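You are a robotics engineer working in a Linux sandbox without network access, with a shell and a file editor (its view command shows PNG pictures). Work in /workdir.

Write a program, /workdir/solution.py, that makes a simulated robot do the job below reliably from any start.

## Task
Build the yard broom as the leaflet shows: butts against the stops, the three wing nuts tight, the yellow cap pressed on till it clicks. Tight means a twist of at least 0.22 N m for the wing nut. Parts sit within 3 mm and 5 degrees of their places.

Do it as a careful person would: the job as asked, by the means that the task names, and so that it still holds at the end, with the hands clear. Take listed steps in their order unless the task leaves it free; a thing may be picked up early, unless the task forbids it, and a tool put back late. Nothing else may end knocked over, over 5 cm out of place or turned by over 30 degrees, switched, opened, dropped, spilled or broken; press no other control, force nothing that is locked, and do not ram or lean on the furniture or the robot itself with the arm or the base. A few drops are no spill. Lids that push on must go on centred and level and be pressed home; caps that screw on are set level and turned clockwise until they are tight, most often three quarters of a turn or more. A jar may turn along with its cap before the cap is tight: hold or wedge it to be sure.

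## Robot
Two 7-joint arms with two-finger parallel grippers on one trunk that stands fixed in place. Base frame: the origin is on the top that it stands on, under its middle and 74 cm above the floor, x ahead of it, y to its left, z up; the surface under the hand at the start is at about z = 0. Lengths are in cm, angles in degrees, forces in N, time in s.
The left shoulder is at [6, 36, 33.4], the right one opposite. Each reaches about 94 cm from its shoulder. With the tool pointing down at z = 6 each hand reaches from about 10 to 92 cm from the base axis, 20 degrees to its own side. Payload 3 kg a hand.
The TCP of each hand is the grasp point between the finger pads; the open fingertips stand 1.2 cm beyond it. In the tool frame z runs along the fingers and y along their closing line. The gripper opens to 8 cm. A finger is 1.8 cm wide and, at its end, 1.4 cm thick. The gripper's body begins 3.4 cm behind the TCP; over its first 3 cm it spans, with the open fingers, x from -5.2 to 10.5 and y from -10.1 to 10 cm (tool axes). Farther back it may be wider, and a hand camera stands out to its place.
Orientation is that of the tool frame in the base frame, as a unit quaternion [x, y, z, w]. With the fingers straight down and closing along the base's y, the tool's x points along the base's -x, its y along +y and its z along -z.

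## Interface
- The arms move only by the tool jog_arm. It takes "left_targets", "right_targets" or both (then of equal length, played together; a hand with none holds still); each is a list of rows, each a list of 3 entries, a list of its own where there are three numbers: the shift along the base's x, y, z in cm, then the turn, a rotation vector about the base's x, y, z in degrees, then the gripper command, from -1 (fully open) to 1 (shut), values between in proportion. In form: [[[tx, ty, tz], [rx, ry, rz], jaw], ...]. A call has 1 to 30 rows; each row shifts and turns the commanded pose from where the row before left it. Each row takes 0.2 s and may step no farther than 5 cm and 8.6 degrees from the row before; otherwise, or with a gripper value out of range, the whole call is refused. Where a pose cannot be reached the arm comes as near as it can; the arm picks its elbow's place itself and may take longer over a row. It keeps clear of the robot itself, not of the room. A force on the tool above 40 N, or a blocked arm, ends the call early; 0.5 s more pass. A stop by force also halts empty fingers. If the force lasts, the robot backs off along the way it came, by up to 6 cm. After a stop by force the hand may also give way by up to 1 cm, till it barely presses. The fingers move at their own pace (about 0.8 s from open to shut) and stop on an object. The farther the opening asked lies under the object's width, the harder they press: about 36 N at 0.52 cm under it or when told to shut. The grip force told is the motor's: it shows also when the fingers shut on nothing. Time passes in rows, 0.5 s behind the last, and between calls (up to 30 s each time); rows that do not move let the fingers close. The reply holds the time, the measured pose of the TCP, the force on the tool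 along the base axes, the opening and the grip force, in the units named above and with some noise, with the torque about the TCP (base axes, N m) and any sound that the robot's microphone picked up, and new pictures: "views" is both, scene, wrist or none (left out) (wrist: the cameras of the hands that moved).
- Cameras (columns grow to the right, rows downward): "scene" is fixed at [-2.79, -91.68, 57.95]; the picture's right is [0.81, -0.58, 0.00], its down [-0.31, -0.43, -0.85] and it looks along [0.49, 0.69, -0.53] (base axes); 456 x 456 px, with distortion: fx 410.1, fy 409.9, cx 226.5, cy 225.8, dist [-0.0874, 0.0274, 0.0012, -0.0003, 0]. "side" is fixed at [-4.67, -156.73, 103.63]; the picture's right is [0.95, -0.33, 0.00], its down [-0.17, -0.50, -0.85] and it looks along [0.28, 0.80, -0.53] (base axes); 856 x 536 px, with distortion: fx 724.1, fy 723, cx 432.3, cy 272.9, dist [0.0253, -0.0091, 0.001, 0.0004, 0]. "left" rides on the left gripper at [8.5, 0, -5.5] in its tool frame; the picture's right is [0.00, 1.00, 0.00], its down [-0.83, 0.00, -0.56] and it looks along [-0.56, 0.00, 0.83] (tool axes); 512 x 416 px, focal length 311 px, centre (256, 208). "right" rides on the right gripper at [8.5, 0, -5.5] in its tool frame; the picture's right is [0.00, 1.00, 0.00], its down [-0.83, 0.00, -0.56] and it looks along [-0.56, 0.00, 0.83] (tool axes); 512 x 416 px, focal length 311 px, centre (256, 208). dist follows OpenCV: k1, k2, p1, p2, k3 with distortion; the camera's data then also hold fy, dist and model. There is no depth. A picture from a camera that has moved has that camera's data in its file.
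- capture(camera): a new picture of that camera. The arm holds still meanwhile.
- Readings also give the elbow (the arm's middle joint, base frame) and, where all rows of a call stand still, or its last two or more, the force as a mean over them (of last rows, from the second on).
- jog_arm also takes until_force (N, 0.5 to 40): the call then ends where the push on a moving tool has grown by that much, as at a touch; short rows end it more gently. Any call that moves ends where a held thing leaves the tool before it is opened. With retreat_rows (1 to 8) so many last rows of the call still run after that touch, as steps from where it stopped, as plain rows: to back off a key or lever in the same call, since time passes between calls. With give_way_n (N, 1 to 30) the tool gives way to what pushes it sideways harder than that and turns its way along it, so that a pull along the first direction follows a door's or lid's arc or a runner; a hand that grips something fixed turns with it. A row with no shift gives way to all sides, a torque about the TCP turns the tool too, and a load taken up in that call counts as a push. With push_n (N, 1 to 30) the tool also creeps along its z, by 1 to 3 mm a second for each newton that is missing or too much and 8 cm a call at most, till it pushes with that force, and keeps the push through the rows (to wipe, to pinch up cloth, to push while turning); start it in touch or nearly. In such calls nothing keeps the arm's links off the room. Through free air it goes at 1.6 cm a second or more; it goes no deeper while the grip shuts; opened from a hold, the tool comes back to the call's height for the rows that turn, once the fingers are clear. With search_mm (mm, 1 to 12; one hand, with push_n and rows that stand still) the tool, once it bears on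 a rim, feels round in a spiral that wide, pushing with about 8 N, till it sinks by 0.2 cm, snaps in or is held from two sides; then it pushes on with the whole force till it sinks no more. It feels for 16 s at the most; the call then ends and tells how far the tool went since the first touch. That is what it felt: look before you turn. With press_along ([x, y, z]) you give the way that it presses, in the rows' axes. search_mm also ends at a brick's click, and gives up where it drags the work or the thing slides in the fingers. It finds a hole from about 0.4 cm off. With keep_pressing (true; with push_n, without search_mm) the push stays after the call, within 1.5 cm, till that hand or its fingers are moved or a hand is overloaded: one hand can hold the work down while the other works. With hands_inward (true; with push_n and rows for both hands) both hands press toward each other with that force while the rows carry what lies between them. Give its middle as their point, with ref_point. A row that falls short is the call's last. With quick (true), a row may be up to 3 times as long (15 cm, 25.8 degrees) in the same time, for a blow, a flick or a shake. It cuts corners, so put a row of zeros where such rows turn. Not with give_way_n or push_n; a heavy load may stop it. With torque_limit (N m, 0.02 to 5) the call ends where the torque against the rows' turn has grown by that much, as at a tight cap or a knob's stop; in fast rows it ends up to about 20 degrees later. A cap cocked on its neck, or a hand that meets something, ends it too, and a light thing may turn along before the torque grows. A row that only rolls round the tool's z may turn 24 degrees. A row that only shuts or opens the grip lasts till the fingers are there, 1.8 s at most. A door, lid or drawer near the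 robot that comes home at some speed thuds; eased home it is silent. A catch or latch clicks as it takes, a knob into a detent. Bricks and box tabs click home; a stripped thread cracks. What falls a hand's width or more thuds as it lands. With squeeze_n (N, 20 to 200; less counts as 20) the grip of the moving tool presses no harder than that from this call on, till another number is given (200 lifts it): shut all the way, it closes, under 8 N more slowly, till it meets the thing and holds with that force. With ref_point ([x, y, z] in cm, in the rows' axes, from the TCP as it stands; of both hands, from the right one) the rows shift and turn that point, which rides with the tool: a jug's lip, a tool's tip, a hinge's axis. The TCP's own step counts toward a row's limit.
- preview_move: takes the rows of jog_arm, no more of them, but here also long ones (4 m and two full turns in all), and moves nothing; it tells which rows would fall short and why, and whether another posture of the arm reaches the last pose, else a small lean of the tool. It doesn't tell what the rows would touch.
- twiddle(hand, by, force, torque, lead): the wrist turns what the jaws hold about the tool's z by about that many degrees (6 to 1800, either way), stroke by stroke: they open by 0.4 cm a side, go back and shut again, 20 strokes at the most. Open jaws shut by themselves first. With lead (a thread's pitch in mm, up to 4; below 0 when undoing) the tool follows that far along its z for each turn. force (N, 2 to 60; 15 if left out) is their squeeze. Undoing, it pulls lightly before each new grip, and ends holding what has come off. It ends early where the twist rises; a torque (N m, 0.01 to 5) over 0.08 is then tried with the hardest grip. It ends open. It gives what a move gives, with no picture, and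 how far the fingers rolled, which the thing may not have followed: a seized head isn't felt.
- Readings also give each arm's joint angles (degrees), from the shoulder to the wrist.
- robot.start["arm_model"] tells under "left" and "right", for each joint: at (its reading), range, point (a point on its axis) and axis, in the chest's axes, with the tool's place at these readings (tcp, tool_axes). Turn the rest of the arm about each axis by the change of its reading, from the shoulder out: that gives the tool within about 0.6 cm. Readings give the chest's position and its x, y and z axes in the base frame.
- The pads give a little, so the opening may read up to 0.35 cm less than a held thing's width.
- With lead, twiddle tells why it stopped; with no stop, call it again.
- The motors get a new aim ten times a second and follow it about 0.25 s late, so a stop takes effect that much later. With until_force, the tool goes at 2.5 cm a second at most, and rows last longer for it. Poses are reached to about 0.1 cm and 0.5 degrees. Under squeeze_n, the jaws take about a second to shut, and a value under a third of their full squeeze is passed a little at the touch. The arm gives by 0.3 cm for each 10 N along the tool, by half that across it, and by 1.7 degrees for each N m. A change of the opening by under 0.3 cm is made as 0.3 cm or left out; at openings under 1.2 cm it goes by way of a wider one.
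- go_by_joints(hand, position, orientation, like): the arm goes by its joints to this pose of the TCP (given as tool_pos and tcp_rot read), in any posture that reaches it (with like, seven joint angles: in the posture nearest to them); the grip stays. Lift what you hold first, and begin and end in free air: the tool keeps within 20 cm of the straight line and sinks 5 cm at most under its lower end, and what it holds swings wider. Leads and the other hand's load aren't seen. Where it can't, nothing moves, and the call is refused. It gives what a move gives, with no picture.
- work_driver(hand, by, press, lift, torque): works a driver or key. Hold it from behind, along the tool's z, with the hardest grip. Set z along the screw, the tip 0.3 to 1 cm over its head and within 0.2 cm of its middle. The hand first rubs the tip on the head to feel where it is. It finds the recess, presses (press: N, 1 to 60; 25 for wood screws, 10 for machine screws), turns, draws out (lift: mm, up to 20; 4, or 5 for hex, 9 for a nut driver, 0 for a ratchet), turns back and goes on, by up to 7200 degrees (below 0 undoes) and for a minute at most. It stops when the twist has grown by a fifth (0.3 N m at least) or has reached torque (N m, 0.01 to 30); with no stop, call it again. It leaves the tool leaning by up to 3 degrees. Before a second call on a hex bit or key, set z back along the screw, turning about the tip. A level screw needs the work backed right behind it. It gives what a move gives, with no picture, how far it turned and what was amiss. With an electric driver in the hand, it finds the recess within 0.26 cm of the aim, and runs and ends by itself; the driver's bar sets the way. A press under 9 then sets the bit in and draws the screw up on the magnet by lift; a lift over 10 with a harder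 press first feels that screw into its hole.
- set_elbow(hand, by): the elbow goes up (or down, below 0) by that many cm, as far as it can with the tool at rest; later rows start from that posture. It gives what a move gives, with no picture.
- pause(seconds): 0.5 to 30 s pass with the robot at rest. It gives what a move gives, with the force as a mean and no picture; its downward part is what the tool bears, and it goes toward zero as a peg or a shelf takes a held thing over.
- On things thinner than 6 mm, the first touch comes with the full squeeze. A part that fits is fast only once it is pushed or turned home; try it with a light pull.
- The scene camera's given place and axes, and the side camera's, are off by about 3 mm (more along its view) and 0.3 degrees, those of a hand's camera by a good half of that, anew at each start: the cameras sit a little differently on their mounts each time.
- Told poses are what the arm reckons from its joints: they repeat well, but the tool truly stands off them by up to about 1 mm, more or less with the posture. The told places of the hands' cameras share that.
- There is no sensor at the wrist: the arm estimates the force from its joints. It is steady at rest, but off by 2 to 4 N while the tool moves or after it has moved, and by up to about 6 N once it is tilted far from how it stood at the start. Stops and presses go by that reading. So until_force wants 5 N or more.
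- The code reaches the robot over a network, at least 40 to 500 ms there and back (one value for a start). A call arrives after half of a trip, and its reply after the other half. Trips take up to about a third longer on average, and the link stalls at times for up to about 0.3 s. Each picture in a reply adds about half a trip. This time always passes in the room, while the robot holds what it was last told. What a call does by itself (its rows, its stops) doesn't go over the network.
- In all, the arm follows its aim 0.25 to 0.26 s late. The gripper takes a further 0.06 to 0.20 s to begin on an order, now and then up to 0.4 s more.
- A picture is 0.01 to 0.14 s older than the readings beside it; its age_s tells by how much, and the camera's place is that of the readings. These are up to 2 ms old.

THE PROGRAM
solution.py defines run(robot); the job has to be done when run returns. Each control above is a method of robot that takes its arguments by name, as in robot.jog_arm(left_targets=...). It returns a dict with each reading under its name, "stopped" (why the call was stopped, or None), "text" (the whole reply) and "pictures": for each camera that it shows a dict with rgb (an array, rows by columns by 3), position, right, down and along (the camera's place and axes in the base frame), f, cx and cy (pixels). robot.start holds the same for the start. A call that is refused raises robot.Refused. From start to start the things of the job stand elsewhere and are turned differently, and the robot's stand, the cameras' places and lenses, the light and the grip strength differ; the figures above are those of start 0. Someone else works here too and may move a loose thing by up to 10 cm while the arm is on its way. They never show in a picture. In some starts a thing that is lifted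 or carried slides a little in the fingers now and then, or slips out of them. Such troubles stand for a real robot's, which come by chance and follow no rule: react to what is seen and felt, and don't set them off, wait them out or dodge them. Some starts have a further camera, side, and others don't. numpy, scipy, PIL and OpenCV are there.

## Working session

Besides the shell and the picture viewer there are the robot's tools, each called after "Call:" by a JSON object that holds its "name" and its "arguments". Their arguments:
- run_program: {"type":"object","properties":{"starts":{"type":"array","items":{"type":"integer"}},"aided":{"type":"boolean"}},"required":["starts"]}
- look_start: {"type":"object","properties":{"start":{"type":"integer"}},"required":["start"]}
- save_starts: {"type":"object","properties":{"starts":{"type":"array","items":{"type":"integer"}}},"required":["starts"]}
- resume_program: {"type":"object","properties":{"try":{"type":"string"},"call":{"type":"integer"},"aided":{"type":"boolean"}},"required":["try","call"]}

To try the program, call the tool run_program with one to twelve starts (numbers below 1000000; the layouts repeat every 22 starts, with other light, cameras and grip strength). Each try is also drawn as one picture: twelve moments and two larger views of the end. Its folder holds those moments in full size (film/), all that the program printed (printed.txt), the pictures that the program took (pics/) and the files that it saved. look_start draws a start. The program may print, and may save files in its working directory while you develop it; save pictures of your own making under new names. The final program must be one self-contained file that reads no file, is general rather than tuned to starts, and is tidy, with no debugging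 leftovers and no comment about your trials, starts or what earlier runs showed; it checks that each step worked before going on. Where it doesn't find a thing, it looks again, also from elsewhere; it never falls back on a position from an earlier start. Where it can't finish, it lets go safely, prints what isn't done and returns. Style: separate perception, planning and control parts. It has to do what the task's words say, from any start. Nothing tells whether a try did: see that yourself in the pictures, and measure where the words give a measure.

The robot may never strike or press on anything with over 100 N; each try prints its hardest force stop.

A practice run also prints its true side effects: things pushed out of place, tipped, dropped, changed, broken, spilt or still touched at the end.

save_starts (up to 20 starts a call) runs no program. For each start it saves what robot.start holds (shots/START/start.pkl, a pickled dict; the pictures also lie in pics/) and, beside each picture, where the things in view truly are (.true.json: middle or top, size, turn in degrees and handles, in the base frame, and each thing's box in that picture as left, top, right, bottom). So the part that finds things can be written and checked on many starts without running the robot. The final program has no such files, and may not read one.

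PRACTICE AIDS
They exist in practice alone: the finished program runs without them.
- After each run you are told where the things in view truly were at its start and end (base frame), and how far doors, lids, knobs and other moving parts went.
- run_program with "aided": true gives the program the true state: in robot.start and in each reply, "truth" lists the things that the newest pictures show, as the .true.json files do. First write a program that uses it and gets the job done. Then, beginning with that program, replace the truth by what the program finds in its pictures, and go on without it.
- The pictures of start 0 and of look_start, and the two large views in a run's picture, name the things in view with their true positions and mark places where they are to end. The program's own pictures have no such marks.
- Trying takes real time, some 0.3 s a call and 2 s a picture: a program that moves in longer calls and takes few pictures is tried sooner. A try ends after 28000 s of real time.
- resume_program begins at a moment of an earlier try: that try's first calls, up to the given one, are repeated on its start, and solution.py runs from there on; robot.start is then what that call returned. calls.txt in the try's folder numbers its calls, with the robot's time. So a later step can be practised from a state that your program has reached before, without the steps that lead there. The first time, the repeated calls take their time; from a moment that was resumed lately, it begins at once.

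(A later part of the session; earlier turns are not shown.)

```bash
cd /workdir && wc -l src/*.py && cat src/p00*.py && cat src/p10*.py
```

```text
    95 src/p00_head.py
   213 src/p10_shapes.py
   239 src/p20_view.py
   409 src/p30_find.py
  1009 src/p40_plan.py
   159 src/p50_control.py
   322 src/p60_handle.py
   521 src/p70_job.py
  2967 total
"""Build the yard broom of the leaflet with two arms and their hand cameras.

Lengths are in cm, angles in degrees, forces in N. The file has five parts: the
shapes of the things, perception, planning, control, and the steps of the job.
"""
import contextlib
import copy
import functools
import itertools
from collections import namedtuple

import cv2
import numpy as np
from scipy import ndimage
from scipy.spatial.transform import Rotation

EX, EY, EZ = np.eye(3)


class Trouble(Exception):
    """A step did not work out; the message tells what was seen or felt."""


class NoWay(Trouble):
    """A hand cannot get to where it was sent, and has not set out."""


def unit(v):
    v = np.asarray(v, float)
    return v / np.maximum(np.linalg.norm(v, axis=-1, keepdims=True), 1e-12)


def wrap(angle, period=360.0):
    return (angle + period / 2) % period - period / 2


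def heading(v):
    return float(np.degrees(np.arctan2(v[1], v[0])))


def level(yaw):
    """The level unit vector with this heading."""
    return np.array([np.cos(np.radians(yaw)), np.sin(np.radians(yaw)), 0.0])


def turn(vector):
    """Rotation matrix of a rotation vector in degrees."""
    return cv2.Rodrigues(np.radians(np.asarray(vector, float)))[0]


def turn_vector(matrix):
    return np.degrees(Rotation.from_matrix(matrix).as_rotvec())


def swing(a, b):
    """Rotation matrix of the least turn that takes the unit vector a to b."""
    axis = np.cross(a, b)
    return turn(unit(axis) * np.degrees(np.arctan2(np.linalg.norm(axis), a @ b)))


class Pose:
    """A rigid motion: rotation matrix R, then shift p."""

    def __init__(self, p=(0, 0, 0), R=None):
        self.p = np.array(p, float)
        self.R = np.eye(3) if R is None else np.array(R, float)

    @staticmethod
    def flat(x, y, z, yaw):
        return Pose((x, y, z), turn(yaw * EZ))

    @property
    def yaw(self):
        return heading(self.R[:, 0])

    def __call__(self, points):
        return np.asarray(points, float) @ self.R.T + self.p

    def __matmul__(self, other):
        return Pose(self(other.p), self.R @ other.R)

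    def inv(self):
        return Pose(-self.R.T @ self.p, self.R.T)

    def shifted(self, shift):
        return Pose(self.p + shift, self.R)

    def varied(self, change):
        """The pose after a shift change[:3] and a turn change[3:], both in its own axes."""
        return self @ Pose(change[:3], turn(change[3:6]))


def tool_pose(p, yaw=0.0, pitch=0.0, roll=0.0):
    """Fingers down, the camera looking along yaw; pitch > 0 points the fingers that way too."""
    return Pose(p, turn(yaw * EZ) @ turn(-pitch * EY) @ turn(roll * EX) @ np.diag([-1.0, 1.0, -1.0]))


# ======================================================================================
# Shapes of the things. Each is a function of the eye's place, in the thing's own axes,
# and lists the edges that show from there. The named cue is stronger on an edge's left.
# ======================================================================================

Edge = namedtuple("Edge", "points tangents cue")

# Shell and cover: origin on the underside, x toward the handle.
OUTLINE = np.array([(-7.4, -12), (0.95, -12), (7.4, -2.33), (7.4, 2.33), (0.95, 12), (-7.4, 12)])
STUDS = np.array([(-3.915, 10.61, 0), (-3.915, -10.61, 0), (4.195, 0, 0)])
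SHELL_FLOOR, STUD_TOP, THREAD_START, STUD_RADIUS, HOLE_RADIUS = 0.6, 4.8, 4.05, 0.3, 0.35
FAN_CENTRE, FAN_STEP, STOP_RADIUS, STOP_THICK, STOP_TOP = 52.9, 2.37, 53.28, 0.53, 2.19
COVER_THICK, KNOB_X, KNOB_WIDTH, KNOB_TOP = 0.6, -3.915, 2.0, 2.2
# Clamp bar: origin on its top face, y along it. The tray's origin is its middle, x toward the bar.
BAR_HALF, BAR_THICK, BAR_ON_TRAY = (1.3, 11.8), 0.3, (2.94, 0.0, 2.3)
TRAY_HALF, TRAY_TOP = (4.8, 13.5), 0.8
WASHERS_ON_TRAY = [(-2.7, y, 1.9) for y in (1.5, 6.5, 11.5)]
WASHER_RADIUS, WASHER_THICK = 1.08, 0.2
# Bundle, handle, grip and cap: x along the axis, from the butt, the thick end or the mouth.
BUNDLE_LENGTH, BUTT_RADIUS, TIP_RADIUS, TIE, TIE_RADIUS = 35.0, 0.9, 1.5, (9.5, 11.3), 1.1
HANDLE_LENGTH, HANDLE_STEP, HANDLE_RADIUS, SPIGOT_RADIUS, HANDLE_HOLE, HANDLE_FLAT = 33.0, 20.0, 1.2, 1.0, 3.1, 1.05
GRIP_LENGTH, GRIP_RADIUS = 11.0, 1.47
CAP_BODY, CAP_LENGTH, CAP_RADIUS, CAP_DEPTH = 2.3, 4.3, 1.4, 2.0
# Wing nut: origin on its underside, z along the thread, the wings along x. Lying on both wings, its thread dips.
BOSS_RADIUS, BOSS_HEIGHT, WING_HALF, NUT_DIP = 0.7, 0.9, 0.14, 29.0
WING = np.array([(0.7, 0.3), (1.12, 0.5), (1.7, 1.3), (1.65, 1.7), (1.45, 1.9), (1.2, 1.88), (0.87, 1.74),
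                 (0.56, 0.9)])
# The leaflet's board: origin at the middle of its foot, x away from the reader.
LEAFLET_HALF, LEAFLET_LEAN = 21.0, 58.0


def line(a, b, count, cue, margin=0.07):
    a, b = np.array(a, float), np.array(b, float)
    share = np.linspace(margin, 1 - margin, count)[:, None]
    return Edge(a + share * (b - a), np.tile(unit(b - a), (count, 1)), cue)


def arc(centre, radius, count, cue, start=0.0, end=360.0, e1=EX, e2=EY):
    angle = np.radians(start + (np.arange(count) + 0.5) / count * (end - start))[:, None]
    spoke = np.cos(angle) * e1 + np.sin(angle) * e2
    tangent = np.sign(end - start) * (np.cos(angle) * e2 - np.sin(angle) * e1)
    return Edge(np.asarray(centre) + radius * spoke, tangent, cue)


def polygon(corners, z, spacing, cue):
    """The sides of a level polygon whose corners run anticlockwise."""
    return [line((*a, z), (*b, z), max(3, int(np.linalg.norm(b - a) / spacing)), cue)
            for a, b in zip(corners, np.roll(corners, -1, axis=0))]


def rectangle(half_x, half_y, centre=(0, 0)):
    return np.array([(-1, -1), (1, -1), (1, 1), (-1, 1)]) * (half_x, half_y) + centre


def eye_axes(a, axis, eye):
    """Across the axis: the direction to the eye, the one at right angles, and the distance."""
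    toward = eye - a - axis * ((eye - a) @ axis)
    return unit(toward), np.cross(axis, unit(toward)), np.linalg.norm(toward)


def flanks(a, b, radius_a, radius_b, eye, count, cue):
    """The two outlines of a round rod from a to b."""
    a, b = np.array(a, float), np.array(b, float)
    near, side, distance = eye_axes(a, unit(b - a), eye)
    lean = min(radius_a / max(distance, 1e-6), 0.95)
    right, left = (lean * near + sign * np.sqrt(1 - lean ** 2) * side for sign in (1, -1))
    return [line(a + radius_a * right, b + radius_b * right, count, cue),
            line(b + radius_b * left, a + radius_a * left, count, cue)]


def rod_end(centre, outward, radius, eye, count, cue, spread=60.0):
    """The part of a rod's end that stands against the background."""
    centre = np.array(centre, float)
    near, side, _ = eye_axes(centre, outward, eye)
    if (eye - centre) @ outward > 0:
        return arc(centre, radius, count, cue, -spread, spread, -near, -side)
    return arc(centre, radius, count, cue, spread, -spread, near, side)


def stud_edges(eye, foot):
    edges = []
    for stud in STUDS:
        edges += flanks(stud + foot * EZ, stud + (STUD_TOP - 0.1) * EZ, STUD_RADIUS, STUD_RADIUS,
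                        eye, 5, "any")
        edges.append(arc(stud + STUD_TOP * EZ, 0.2, 8, "any"))
    return edges


def stud_shape(eye):
    """The end of one stud, from its top: its grey is warmer than the blue of the cover."""
    return (flanks(-1.1 * EZ, -0.1 * EZ, STUD_RADIUS, STUD_RADIUS, eye, 5, "warm")
            + [rod_end(-0.1 * EZ, EZ, STUD_RADIUS, eye, 12, "warm", 85)])


def ring_shape(eye):
    """The rim of a washer that lies on the cover."""
    return [arc((0, 0, 0), WASHER_RADIUS, 36, "blue", 360, 0)]


def shell_shape(eye):
    edges = polygon(OUTLINE, SHELL_FLOOR, 0.6, "blue")
    for radius in (STOP_RADIUS, STOP_RADIUS - STOP_THICK):
        edges.append(arc((FAN_CENTRE, 0, STOP_TOP), radius, 24, "any", 171, 189))
    for y in (-1.67, -1.29, 1.29, 1.67):
        edges.append(line((1.25, y, 1.88), (7.17, y, 1.88), 8, "any"))
    return edges + stud_edges(eye, 3.0)


def cover_shape(eye):
    """The holes count only from close by, as in the hand."""
    holes = [arc(stud + COVER_THICK * EZ, HOLE_RADIUS, 12, "dark") for stud in STUDS]
    return polygon(OUTLINE, COVER_THICK, 0.6, "blue") + holes * int(eye[2] < 9)


def bar_shape(eye):
    holes = [arc((0, stud[1], 0), HOLE_RADIUS, 16, "any") for stud in STUDS[:2]]
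    return polygon(rectangle(*BAR_HALF), 0.0, 0.35, "any") + holes


def tray_shape(eye):
    """The three sides that the bar does not hide, and the bar."""
    sides = polygon(rectangle(*TRAY_HALF), TRAY_TOP, 0.4, "warm")
    return sides[:1] + sides[2:] + polygon(rectangle(*BAR_HALF, BAR_ON_TRAY[:2]), BAR_ON_TRAY[2], 0.8, "any")


def washer_shape(eye):
    return [arc(-0.05 * EZ, WASHER_RADIUS, 36, "any"), arc((0, 0, 0), 0.33, 16, "any")]


def bundle_shape(eye):
    """From close by, the stripes of the sticks drown all but the tie. Its ends are less exact than the butt."""
    start, end = TIE[0] * EX, TIE[1] * EX
    close = np.hypot(eye[1], eye[2]) < 8.0
    tie = (flanks(start, end, TIE_RADIUS, TIE_RADIUS, eye, 12 if close else 4, "green")
           + [rod_end(centre, outward, 1.0, eye, 12 if close else 3, "green", 45)
              for centre, outward in ((start, -EX), (end, EX))])
    if close:
        return tie
    return (tie + flanks((0, 0, 0), start, BUTT_RADIUS, BUTT_RADIUS, eye, 16, "warm")
            + flanks(end, BUNDLE_LENGTH * EX, BUTT_RADIUS, TIP_RADIUS - 0.05, eye, 30, "warm")
            + [rod_end((0, 0, 0), -EX, BUTT_RADIUS, eye, 20, "warm")])


def handle_shape(eye):
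    step, end = HANDLE_STEP * EX, HANDLE_LENGTH * EX
    hole = arc((HANDLE_HOLE, 0, HANDLE_FLAT), HOLE_RADIUS, 20, "dark")
    return (flanks((0, 0, 0), step, HANDLE_RADIUS, HANDLE_RADIUS, eye, 36, "warm")
            + flanks(step, end, SPIGOT_RADIUS, SPIGOT_RADIUS, eye, 24, "warm")
            + [rod_end((0, 0, 0), -EX, HANDLE_RADIUS, eye, 8, "warm"), rod_end(end, EX, SPIGOT_RADIUS, eye, 8, "warm")]
            + [hole] * int(eye[2] < 9))


def shaft_shape(eye):
    """The part of the handle that shows between the cover and the grip."""
    return flanks(7.0 * EX, HANDLE_STEP * EX, HANDLE_RADIUS, HANDLE_RADIUS, eye, 30, "warm")


def spigot_shape(eye):
    """The end of the handle, which the grip leaves bare. Seen from over the grip, less of it shows."""
    bare = CAP_DEPTH - (0.2 if eye[0] > HANDLE_LENGTH - 4.0 else 0.9)
    start, end, radius = (HANDLE_LENGTH - bare) * EX, HANDLE_LENGTH * EX, SPIGOT_RADIUS - 0.05
    return flanks(start, end, radius, radius, eye, 14, "warm") + [rod_end(end, EX, radius - 0.1, eye, 14, "warm")]


def grip_shape(eye):
    end = GRIP_LENGTH * EX
    return (flanks((0, 0, 0), end, GRIP_RADIUS, GRIP_RADIUS, eye, 24, "dark")
            + [rod_end((0, 0, 0), -EX, GRIP_RADIUS, eye, 12, "dark", 70),
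               rod_end(end, EX, GRIP_RADIUS, eye, 12, "dark", 70)])


def cap_shape(eye):
    end = CAP_BODY * EX
    shoulder = rod_end(end, EX, CAP_RADIUS, eye, 12, "yellow", 85)
    beside_loop = np.r_[0:4, 8:12]
    return (flanks((0, 0, 0), end, CAP_RADIUS, CAP_RADIUS, eye, 10, "yellow")
            + [rod_end((0, 0, 0), -EX, CAP_RADIUS, eye, 16, "yellow", 75),
               Edge(shoulder.points[beside_loop], shoulder.tangents[beside_loop], "yellow")])


def nut_shape(eye):
    top = BOSS_HEIGHT * EZ
    edges = flanks((0, 0, 0), top, BOSS_RADIUS, BOSS_RADIUS, eye, 4, "any")
    edges.append(rod_end((0, 0, 0), -EZ, BOSS_RADIUS, eye, 8, "any"))
    if unit(eye)[2] > 0.4:
        edges += [arc(top, BOSS_RADIUS, 20, "any"), arc(top, 0.36, 12, "any")]
    else:
        edges.append(rod_end(top, EZ, BOSS_RADIUS, eye, 6, "any", 45))
    for side in (1, -1):
        for (xa, za), (xb, zb) in zip(WING, WING[1:]):
            count = max(1, int(np.hypot(xb - xa, zb - za) / 0.16))
            rim_shows = unit(eye) @ unit((side * (zb - za), 0, xa - xb)) > 0.45
            for y in (WING_HALF, -WING_HALF) if rim_shows else (np.copysign(WING_HALF, eye[1]),):
                edges.append(line((side * xa, y, za), (side * xb, y, zb), count, "any", 0.5 / count))
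    return edges


def leaflet_shape(eye):
    foot, up = LEAFLET_HALF * EY, 12.0 * (turn(-LEAFLET_LEAN * EY) @ EX)
    return [line(foot, -foot, 40, "light"), line(-foot, up - foot, 14, "light"),
            line(up + foot, foot, 14, "light")]


def pads_shape(opening):
    """The black finger pads as the hand's own camera sees them, in the tool's axes."""
    sides = [((0.85, 0.1, 0.942), (0.85, 0.8, 0.942), 8), ((0.896, 0.94, 0.8), (0.896, 0.94, -0.45), 14),
             ((0.55, 0.842, -0.56), (-0.65, 0.842, -0.56), 10),
             ((-0.85, 0.75, -0.592), (-0.85, 0.15, -0.592), 8), ((-0.85, 0.006, -0.5), (-0.85, 0.006, -0.05), 6)]
    out, mirror = opening / 2 * EY, np.array([1, -1, 1])
    return ([line(b + out, a + out, count, "dark") for a, b, count in sides]
            + [line((a + out) * mirror, (b + out) * mirror, count, "dark") for a, b, count in sides])
```

```bash
cd /workdir && sed -n 1,330p src/p40*.py
```

```text
# ======================================================================================
# Planning. A stance is a tool pose as six numbers: x, y, z, yaw, pitch and roll.
# ======================================================================================

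Solid = namedtuple("Solid", "low high pad", defaults=[0.0])
Kind = namedtuple("Kind", "name solids shape find grasps rest seats", defaults=[None] * 5)
# A grasp: the tool's pose in the thing's axes, the width between the fingers and their opening
# before. An exact one is fit for assembly. The hand first looks from peek farther on the camera's
# side, and it sets the thing down with the pitch put, which may tip the thing over. With touch,
# the fingertips go on down till they meet what the thing lies on. Shut fingers drag a thing.
Grasp = namedtuple("Grasp", "tool width opening cost exact peek put touch", defaults=[0.0, False, 0.0, 0.0, False])
# A transfer takes a thing to a target on the table or, with a seat, into the broom.
Transfer = namedtuple("Transfer", "thing arm grasp target seat", defaults=[None])

GRID = np.array(list(itertools.product(*map(np.arange, *TABLE))))
FINGERTIP = 1.2
LIFT, HOVER = 3.0, 7.0
NUT_GRIP, WING_CLEARANCE = FINGERTIP + 0.35, 4.6
# How far the plans keep an arm from the rest of the robot: as a rule, and where nothing else will do.
CAUTION, DARING = 1.5, -1.5
LAST_RESORT = 30
MOST_MOVES, MOST_TROUBLES, MOST_ROLL = 60, 10, 13.0


class Thing:
    """Something on the table. Once it is in the broom it has a seat: its pose in the shell's axes.

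    Some parts have yet to be brought home after that. The pose of the handle leaves out how far it lies rolled.
    """

    def __init__(self, kind, pose):
        self.kind, self.pose, self.seat, self.lost = kind, pose, None, False
        self.home, self.half_turns, self.roll = False, 0, 0.0

    @property
    def middle(self):
        return self.pose(middle_of(self.kind))

    @property
    def body(self):
        return moved(self.pose, balls(self.kind.solids))


def grid_cells(spots):
    """The numbers of the points of GRID that lie nearest to these spots."""
    size = np.int32(TABLE[1] - TABLE[0])
    return np.clip(np.int32(np.round(spots - TABLE[0])), 0, size - 1) @ (size[1], 1)


def corners(solid):
    return np.array(list(itertools.product(*zip(np.subtract(solid.low, solid.pad), np.add(solid.high, solid.pad)))))


def balls(solids, spacing=1.5):
    """Rows of x, y, z and radius that fill these solids."""
    return np.array([(*point, solid.pad) for solid in solids for point in itertools.product(
        *(np.linspace(a, b, int(np.ceil((b - a) / spacing)) + 1) for a, b in zip(solid.low, solid.high)))])


def middle_of(kind):
    return np.mean([np.add(solid.low, solid.high) / 2 for solid in kind.solids], axis=0)


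def lowest(body):
    return np.min(body[:, 2] - body[:, 3])


def moved(pose, body):
    return np.column_stack([pose(body[:, :3]), body[:, 3]])


@functools.lru_cache(maxsize=None)
def gripper_balls(opening):
    inner = opening / 2
    fingers = [Solid((-0.9, min(side * a, side * b), z0), (0.9, max(side * a, side * b), z1)) for side in (1, -1)
               for a, b, z0, z1 in ((inner, inner + 1.4, -0.6, FINGERTIP), (inner + 0.3, inner + 2.3, -3.4, -1.8))]
    housing = [Solid((-1.6, -8.6, -8.9), (1.6, 8.6, -4.9), 1.5), Solid((-5.2, -1.8, -8.5), (-5.2, 1.8, -4.5)),
               Solid((9.23, 0, -6.58), (9.23, 0, -6.58), 1.85), Solid((4, 0, -9), (8, 0, -9), 1.2),
               Solid((0, 0, -22), (0, 0, -14), 6.0)]
    return np.vstack([balls(fingers, 1.0), balls(housing, 2.0)])


def gap_between(body, other):
    """The least distance between two sets of balls."""
    a, b = body.reshape(-1, 1, 4), other.reshape(1, -1, 4)
    return np.min(np.linalg.norm(a[..., :3] - b[..., :3], axis=-1) - a[..., 3] - b[..., 3])


class Obstacles:
    """The solids of some things."""

    def __init__(self, things):
        pairs = [(thing, solid) for thing in things for solid in thing.kind.solids]
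        self.things = [thing for thing, _ in pairs]
        self.axes = np.array([thing.pose.R for thing in self.things]).reshape(-1, 3, 3)
        self.centres = np.array([t.pose(np.add(s.low, s.high) / 2) for t, s in pairs]).reshape(-1, 3)
        self.halves = np.array([np.subtract(s.high, s.low) / 2 for _, s in pairs]).reshape(-1, 3)
        self.pads = np.array([solid.pad for _, solid in pairs])
        self.spans = np.einsum("nij,nj->ni", np.abs(self.axes), self.halves) + self.pads[:, None]

    def clearances(self, spots, z=1.5):
        """How far each of these spots, at this height over the table, is from the nearest solid."""
        points = np.column_stack([spots[:, :2], np.full(len(spots), z)])
        local = np.einsum("pnj,njk->pnk", points[:, None] - self.centres, self.axes)
        return np.min(np.linalg.norm(np.maximum(np.abs(local) - self.halves, 0), axis=-1) - self.pads, axis=1)

    def gaps(self, body, reach):
        """How near these balls come to each solid, counted up to reach; below zero they are in it."""
        span = body[:, 3].max() + reach
        low, high = body[:, :3].min(0) - span, body[:, :3].max(0) + span
        gaps = np.full(len(self.things), float(reach))
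        for n in np.flatnonzero(np.all((self.centres + self.spans > low) & (self.centres - self.spans < high), 1)):
            beyond = np.abs((body[:, :3] - self.centres[n]) @ self.axes[n]) - self.halves[n]
            outside = np.maximum(beyond, 0)
            distances = np.sqrt(np.einsum("ij,ij->i", outside, outside))
            if not distances.all():
                distances += np.minimum(beyond.max(1), 0)
            gaps[n] = min(np.min(distances - body[:, 3]) - self.pads[n], reach)
        return gaps

    def near(self, body, margin):
        """The things that come nearer to these balls than the margin."""
        return list(dict.fromkeys(self.things[n] for n in np.flatnonzero(self.gaps(body, margin) < margin)))

    def arm_gaps(self, arm, stances):
        """How deep an arm's links go into each solid. The robot keeps clear of itself."""
        return self.gaps(arm.links(stances), 0.0) * [thing.kind not in (ARM_BASE, POLE) for thing in self.things]

    def pin(self, body):
        """Whether anything lies on top of these balls."""
        return np.any(self.gaps(body + (0, 0, 1.2, 0), 0.0) < self.gaps(body, 0.0) - 0.5)


def stance_axes(stances):
    return Rotation.from_euler("ZYX", stances[..., 3:] * (1, -1, 1), degrees=True).as_matrix() * (-1, 1, -1)


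def stance_pose(stance):
    return Pose(stance[:3], stance_axes(stance))


def raised(stance, by):
    return stance + (0, 0, by, 0, 0, 0)


def backed(stance, by, aside=0.0):
    """The stance drawn back along the tool, and shifted toward the camera's side."""
    return stance + np.r_[stance_axes(stance) @ (aside, 0, -by), 0, 0, 0]


def between(a, b, step, angle):
    """The stances that lead evenly from a to b in steps no longer than these, b among them."""
    change = b - a
    count = max(np.linalg.norm(change[:3]) / step, (np.hypot(*change[3:5]) + abs(change[5])) / angle, 1)
    return np.linspace(a, b, int(np.ceil(count - 1e-9)) + 1)[1:]


class Arm:
    """What one arm can reach with its elbow up."""
    UPPER, FORE, WRIST, HAND, LEAST_STRETCH = 32.66, 39.28, 8.8, 20.7, 20.8
    HAND_BULK = np.array([(0, 0, -1, 2.6), (9.2, 0, -6.6, 1.0), (0, -7, -6.9, 2.3), (0, 7, -6.9, 2.3), (0, 0, -6.9, 2.3),
                          (0, 0, -14, 5.5), (0, 0, -20.7, 4.9)])

    def __init__(self, side, model, chest):
        self.side = side
        self.shoulder = np.add(chest, model["point"][0])
        self.sense = -np.sign(model["axis"][0][2])
        self.mid_roll = np.mean(model["range"][6]) * self.sense
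        self.half_roll = np.ptp(model["range"][6]) / 2
        self.parking, self.wall = None, abs(self.shoulder[1]) + 15.0

    @property
    def cramped(self):
        """Whether the elbow can get to the wall on the left. Till that has been seen, it counts as near."""
        return self.wall - self.shoulder[1] < 42

    def stance(self, pose):
        """The stance of a tool pose, with the yaw that lies in the range of the last joint."""
        yaw, pitch, roll = Rotation.from_matrix(pose.R * (-1, 1, -1)).as_euler("ZYX", degrees=True)
        middle = self.mid_yaw(pose.p)
        return np.array([*pose.p, middle + wrap(yaw - middle), -pitch, roll])

    def posture(self, stances):
        """Per stance: the tool's axes, the level way outward, the way from wrist to hand, the wrist, the forearm's slope."""
        stances = np.atleast_2d(stances)
        axes = stance_axes(stances)
        along = axes[:, :, 2]
        hub = stances[:, :3] - self.HAND * along - self.shoulder
        outward = unit(hub * (1, 1, 0))
        offset = unit(outward - np.sum(outward * along, 1, keepdims=True) * along)
        wrist = hub - self.WRIST * offset
        stretch = np.linalg.norm(wrist, axis=1)
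        bend = np.arccos(np.clip((self.FORE ** 2 + stretch ** 2 - self.UPPER ** 2) / (2 * self.FORE * stretch), -1, 1))
        return axes, outward, offset, wrist, np.arcsin(wrist[:, 2] / stretch) - bend

    def mid_yaw(self, point):
        """The tool's yaw at this point with the last joint in the middle of its range."""
        return heading(point - self.shoulder) + self.mid_roll

    def ease(self, stances):
        return self.eases(stances).min()

    def eases(self, stances):
        """How far each of these stances is from the arm's limits; below zero it is out of reach.

        A tool that leans sideways counts as a limit, for it makes the elbow swing out.
        """
        axes, outward, offset, wrist, slope = self.posture(stances)
        along, stretch = axes[:, :, 2], np.linalg.norm(wrist, axis=1)
        flex = np.degrees(slope - np.arctan2(np.sum(outward * along, 1), -along[:, 2])) + 77.9
        aside = np.degrees(np.arcsin(np.abs(np.sum(np.cross(outward, EZ) * along, 1))))
        roll = np.degrees(np.arctan2(np.sum(offset * axes[:, :, 1], 1), -np.sum(offset * axes[:, :, 0], 1)))
        return np.min([stretch - self.LEAST_STRETCH, 69.5 - stretch, np.sum(wrist * outward, 1) - 11.0,
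                       (flex + 22.0 - 1.5 * aside) / 2, (21.5 - aside) / 3,
                       (self.half_roll - 6.0 - 0.6 * aside - np.abs(wrap(-roll - self.mid_roll))) / 4], axis=0)

    def comfort(self, points):
        """How far within its reach each of these points on the table lies, for a tool that points down."""
        own, other = (np.linalg.norm((points - self.shoulder * (1, side, 1))[..., :2], axis=-1) for side in (1, -1))
        return np.min([own - self.LEAST_STRETCH - 9.5, 75.0 - own, other - 24.0], axis=0)

    def forearm(self, stances):
        """Per stance: the tool's axes, the level way outward, and five points from the wrist to the elbow."""
        axes, outward, _, wrist, slope = self.posture(stances)
        along = np.cos(slope)[:, None] * outward + np.sin(slope)[:, None] * EZ
        return axes, outward, (self.shoulder + wrist)[:, None] - np.linspace(0, self.FORE, 5)[:, None] * along[:, None]

    def links(self, stances):
        """Balls that fill the wrist and the forearm at these stances, with room for the elbow to drift."""
        _, outward, points = self.forearm(stances)
        centres = np.vstack([points + aside * np.cross(outward, EZ)[:, None] for aside in (-5.5, 5.5)]).reshape(-1, 3)
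        return np.column_stack([centres, np.tile(np.linspace(7.0, 10.0, 5), len(centres) // 5)])

    def bulk(self, stances):
        """Per stance, balls from the fingers to the elbow, as wide as the robot keeps its other parts from them."""
        axes, _, points = self.forearm(stances)
        hand = self.HAND_BULK[:, :3] @ axes.transpose(0, 2, 1) + np.atleast_2d(stances)[:, None, :3]
        radii = np.tile(np.r_[self.HAND_BULK[:, 3], 8.5, 8, 8, 8, 8.8], (len(hand), 1))
        return np.dstack([np.hstack([hand, points]), radii])

    def barrier(self, stance):
        """Balls round all that the other arm must keep from while this one is at a stance."""
        bulk, = self.bulk(stance)
        return np.vstack([bulk, [(*self.shoulder + share * (bulk[-1, :3] - self.shoulder), 11.3) for share in (0.33, 0.66)],
                          [(*self.shoulder[:2], z, radius) for z, radius in ((3, 12), (11, 12), (self.shoulder[2], 14.3))],
                          [(-0.6, 0, z, 6.0) for z in (2, 10)]])

    def passes(self, stances, barrier, margin):
        return gap_between(self.bulk(stances), barrier) > margin

    def squared(self, stance, joints):
        """Joint angles near these that put the elbow in the upright plane through shoulder and hand."""
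        outward = heading(self.posture(stance)[1][0])
        return [-self.sense * outward, joints[1], 0.0, joints[3], 0.0, joints[5], self.sense * (stance[3] - outward)]


def lowest_corner(pitch):
    """How far the lower corner of a fingertip lies under the TCP."""
    return FINGERTIP * np.cos(np.radians(pitch)) + 0.9 * abs(np.sin(np.radians(pitch)))


def leaning(x, tips, pitches, width, opening, cost, exact=False, peek=0.0):
    """Grasps across a thing's x axis, the fingertips at the height tips; they lean where an upright hand has no room."""
    return [Grasp(tool_pose((x, 0, tips + lowest_corner(pitch)), yaw, pitch), width, opening, cost + abs(pitch) / 10,
                  exact, peek, pitch) for pitch in pitches for yaw in (0, 180)]


def shell_grasps(pose):
    """By the walls of the handle's channel or, where those are out of reach, by a stud."""
    return (leaning(2.3, SHELL_FLOOR + 0.12, [0], 3.34, 5.0, 0, True)
            + [grasp for x in (2.5, 5.9) for grasp in leaning(x, SHELL_FLOOR + 0.08, (-18, -10, 10, 18), 3.34, 5.0, 2 * x, True)]
            + [Grasp(tool_pose(stud + (STOP_TOP + 0.2 + FINGERTIP) * EZ, yaw), 2 * STUD_RADIUS, 2.4, LAST_RESORT)
               for stud in STUDS[:2] for yaw in (0, 180)])


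def cover_grasps(pose):
    """By the knob; the exact ones bring a hole into the camera's view."""
    return [Grasp(tool_pose((KNOB_X, y, COVER_THICK + 0.15 + FINGERTIP), yaw), KNOB_WIDTH, 3.8, 0, y * yaw < 0, 2.0)
            for y in (0, 2.9, -2.9) for yaw in (90, -90)]


def bar_grasps(pose):
    """The exact ones bring a hole into the camera's view. On top of other things, the fingers go as deep as they can."""
    depth = min(BAR_THICK + 0.4, pose.p[2] - 0.03)
    return [Grasp(tool_pose((0, y, FINGERTIP - deep), yaw), 2 * BAR_HALF[0], 4.2, cost + max(abs(y) - 3.5, 0),
                  y * yaw < 0 and abs(y) < 4, 2.0, touch=deep < BAR_THICK + 0.2)
            for y in (0, 3.5, -3.5, 5.5, -5.5) for yaw in (90, -90) for deep, cost in ((depth, 0), (0.0, LAST_RESORT))]


def bundle_grasps(pose):
    """The exact ones have the tie in the camera's view."""
    upright = [Grasp(tool_pose((x, 0, FINGERTIP - 0.6), yaw), width, width + 1.3, abs(x - 17) / 2,
                     yaw == 0 and 12 < x < 17, max(x - 5, 0) * (yaw == 0 and x < 17))
               for x, width in ((16, 2.1), (13.5, 2.0), (22, 2.3), (28, 2.6), (7.5, 1.8), (3, 1.8)) for yaw in (0, 180)]
    return upright + [grasp for x, radius in ((1.2, 0.9), (4, 0.9), (25, 1.23), (29, 1.33))
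                      for grasp in leaning(x, 0.1 - radius, (-32, -18, 18, 32), 2 * radius, 2 * radius + 1.3, abs(x - 17) / 2)]


def handle_grasps(pose):
    return [Grasp(tool_pose((x, 0, FINGERTIP - 0.9), yaw), 2 * radius, 4.0, abs(x - 15) / 4, yaw == 0 and x < 12, 3.0)
            for x, radius in ((10.8, HANDLE_RADIUS), (16, HANDLE_RADIUS), (23, SPIGOT_RADIUS)) for yaw in (0, 180)]


def washer_grasps(pose):
    """Across any diameter of a washer that lies level, across the level one of a washer that leans."""
    if is_level(pose):
        on_rest = abs(pose.p[2] - WASHERS_ON_TRAY[0][2]) < 0.15
        tips = -WASHER_THICK - 0.1 if on_rest else 0.12 - WASHER_THICK
        return [Grasp(tool_pose((0, 0, tips + FINGERTIP), yaw, pitch), 2 * WASHER_RADIUS, 3.4,
                      abs(pitch) / 2 + (yaw % 180 > 0), True, -6.0, pitch, not on_rest)
                for yaw in range(0, 360, 180 if on_rest else 30) for pitch in (0, -14)]
    downhill = heading(pose.R[:, 2])
    return [Grasp(pose.inv() @ tool_pose(pose.p + aside * level(downhill) + (FINGERTIP - 0.35) * EZ, downhill + yaw),
                  2 * WASHER_RADIUS, 3.4, 4 * aside) for aside in (0.0, 0.35, 0.65) for yaw in (0, 180)]


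def grip_grasps(pose):
    """A standing grip is laid on its side where that can be done."""
    width = 2 * GRIP_RADIUS
    if not is_upright(pose, 0):
        return [Grasp(tool_pose((x, 0, FINGERTIP - 1.1), yaw), width, 4.6, abs(x - 6) / 2, yaw == 0 and x == 6)
                for x in (6.0, 2.5, 9.5) for yaw in (0, 180)]
    return [Grasp(pose.inv() @ tool_pose(pose(x * EX), yaw, pitch), width, 5.0, cost, put=put)
            for x, pitch, put, cost in ((9.0, 40, -48, 0), (9.0, -55, 28, 1), (9.0, 26, -48, 2), (9.6, 0, 0, LAST_RESORT))
            for yaw in range(0, 360, 15)]


def cap_grasps(pose):
```

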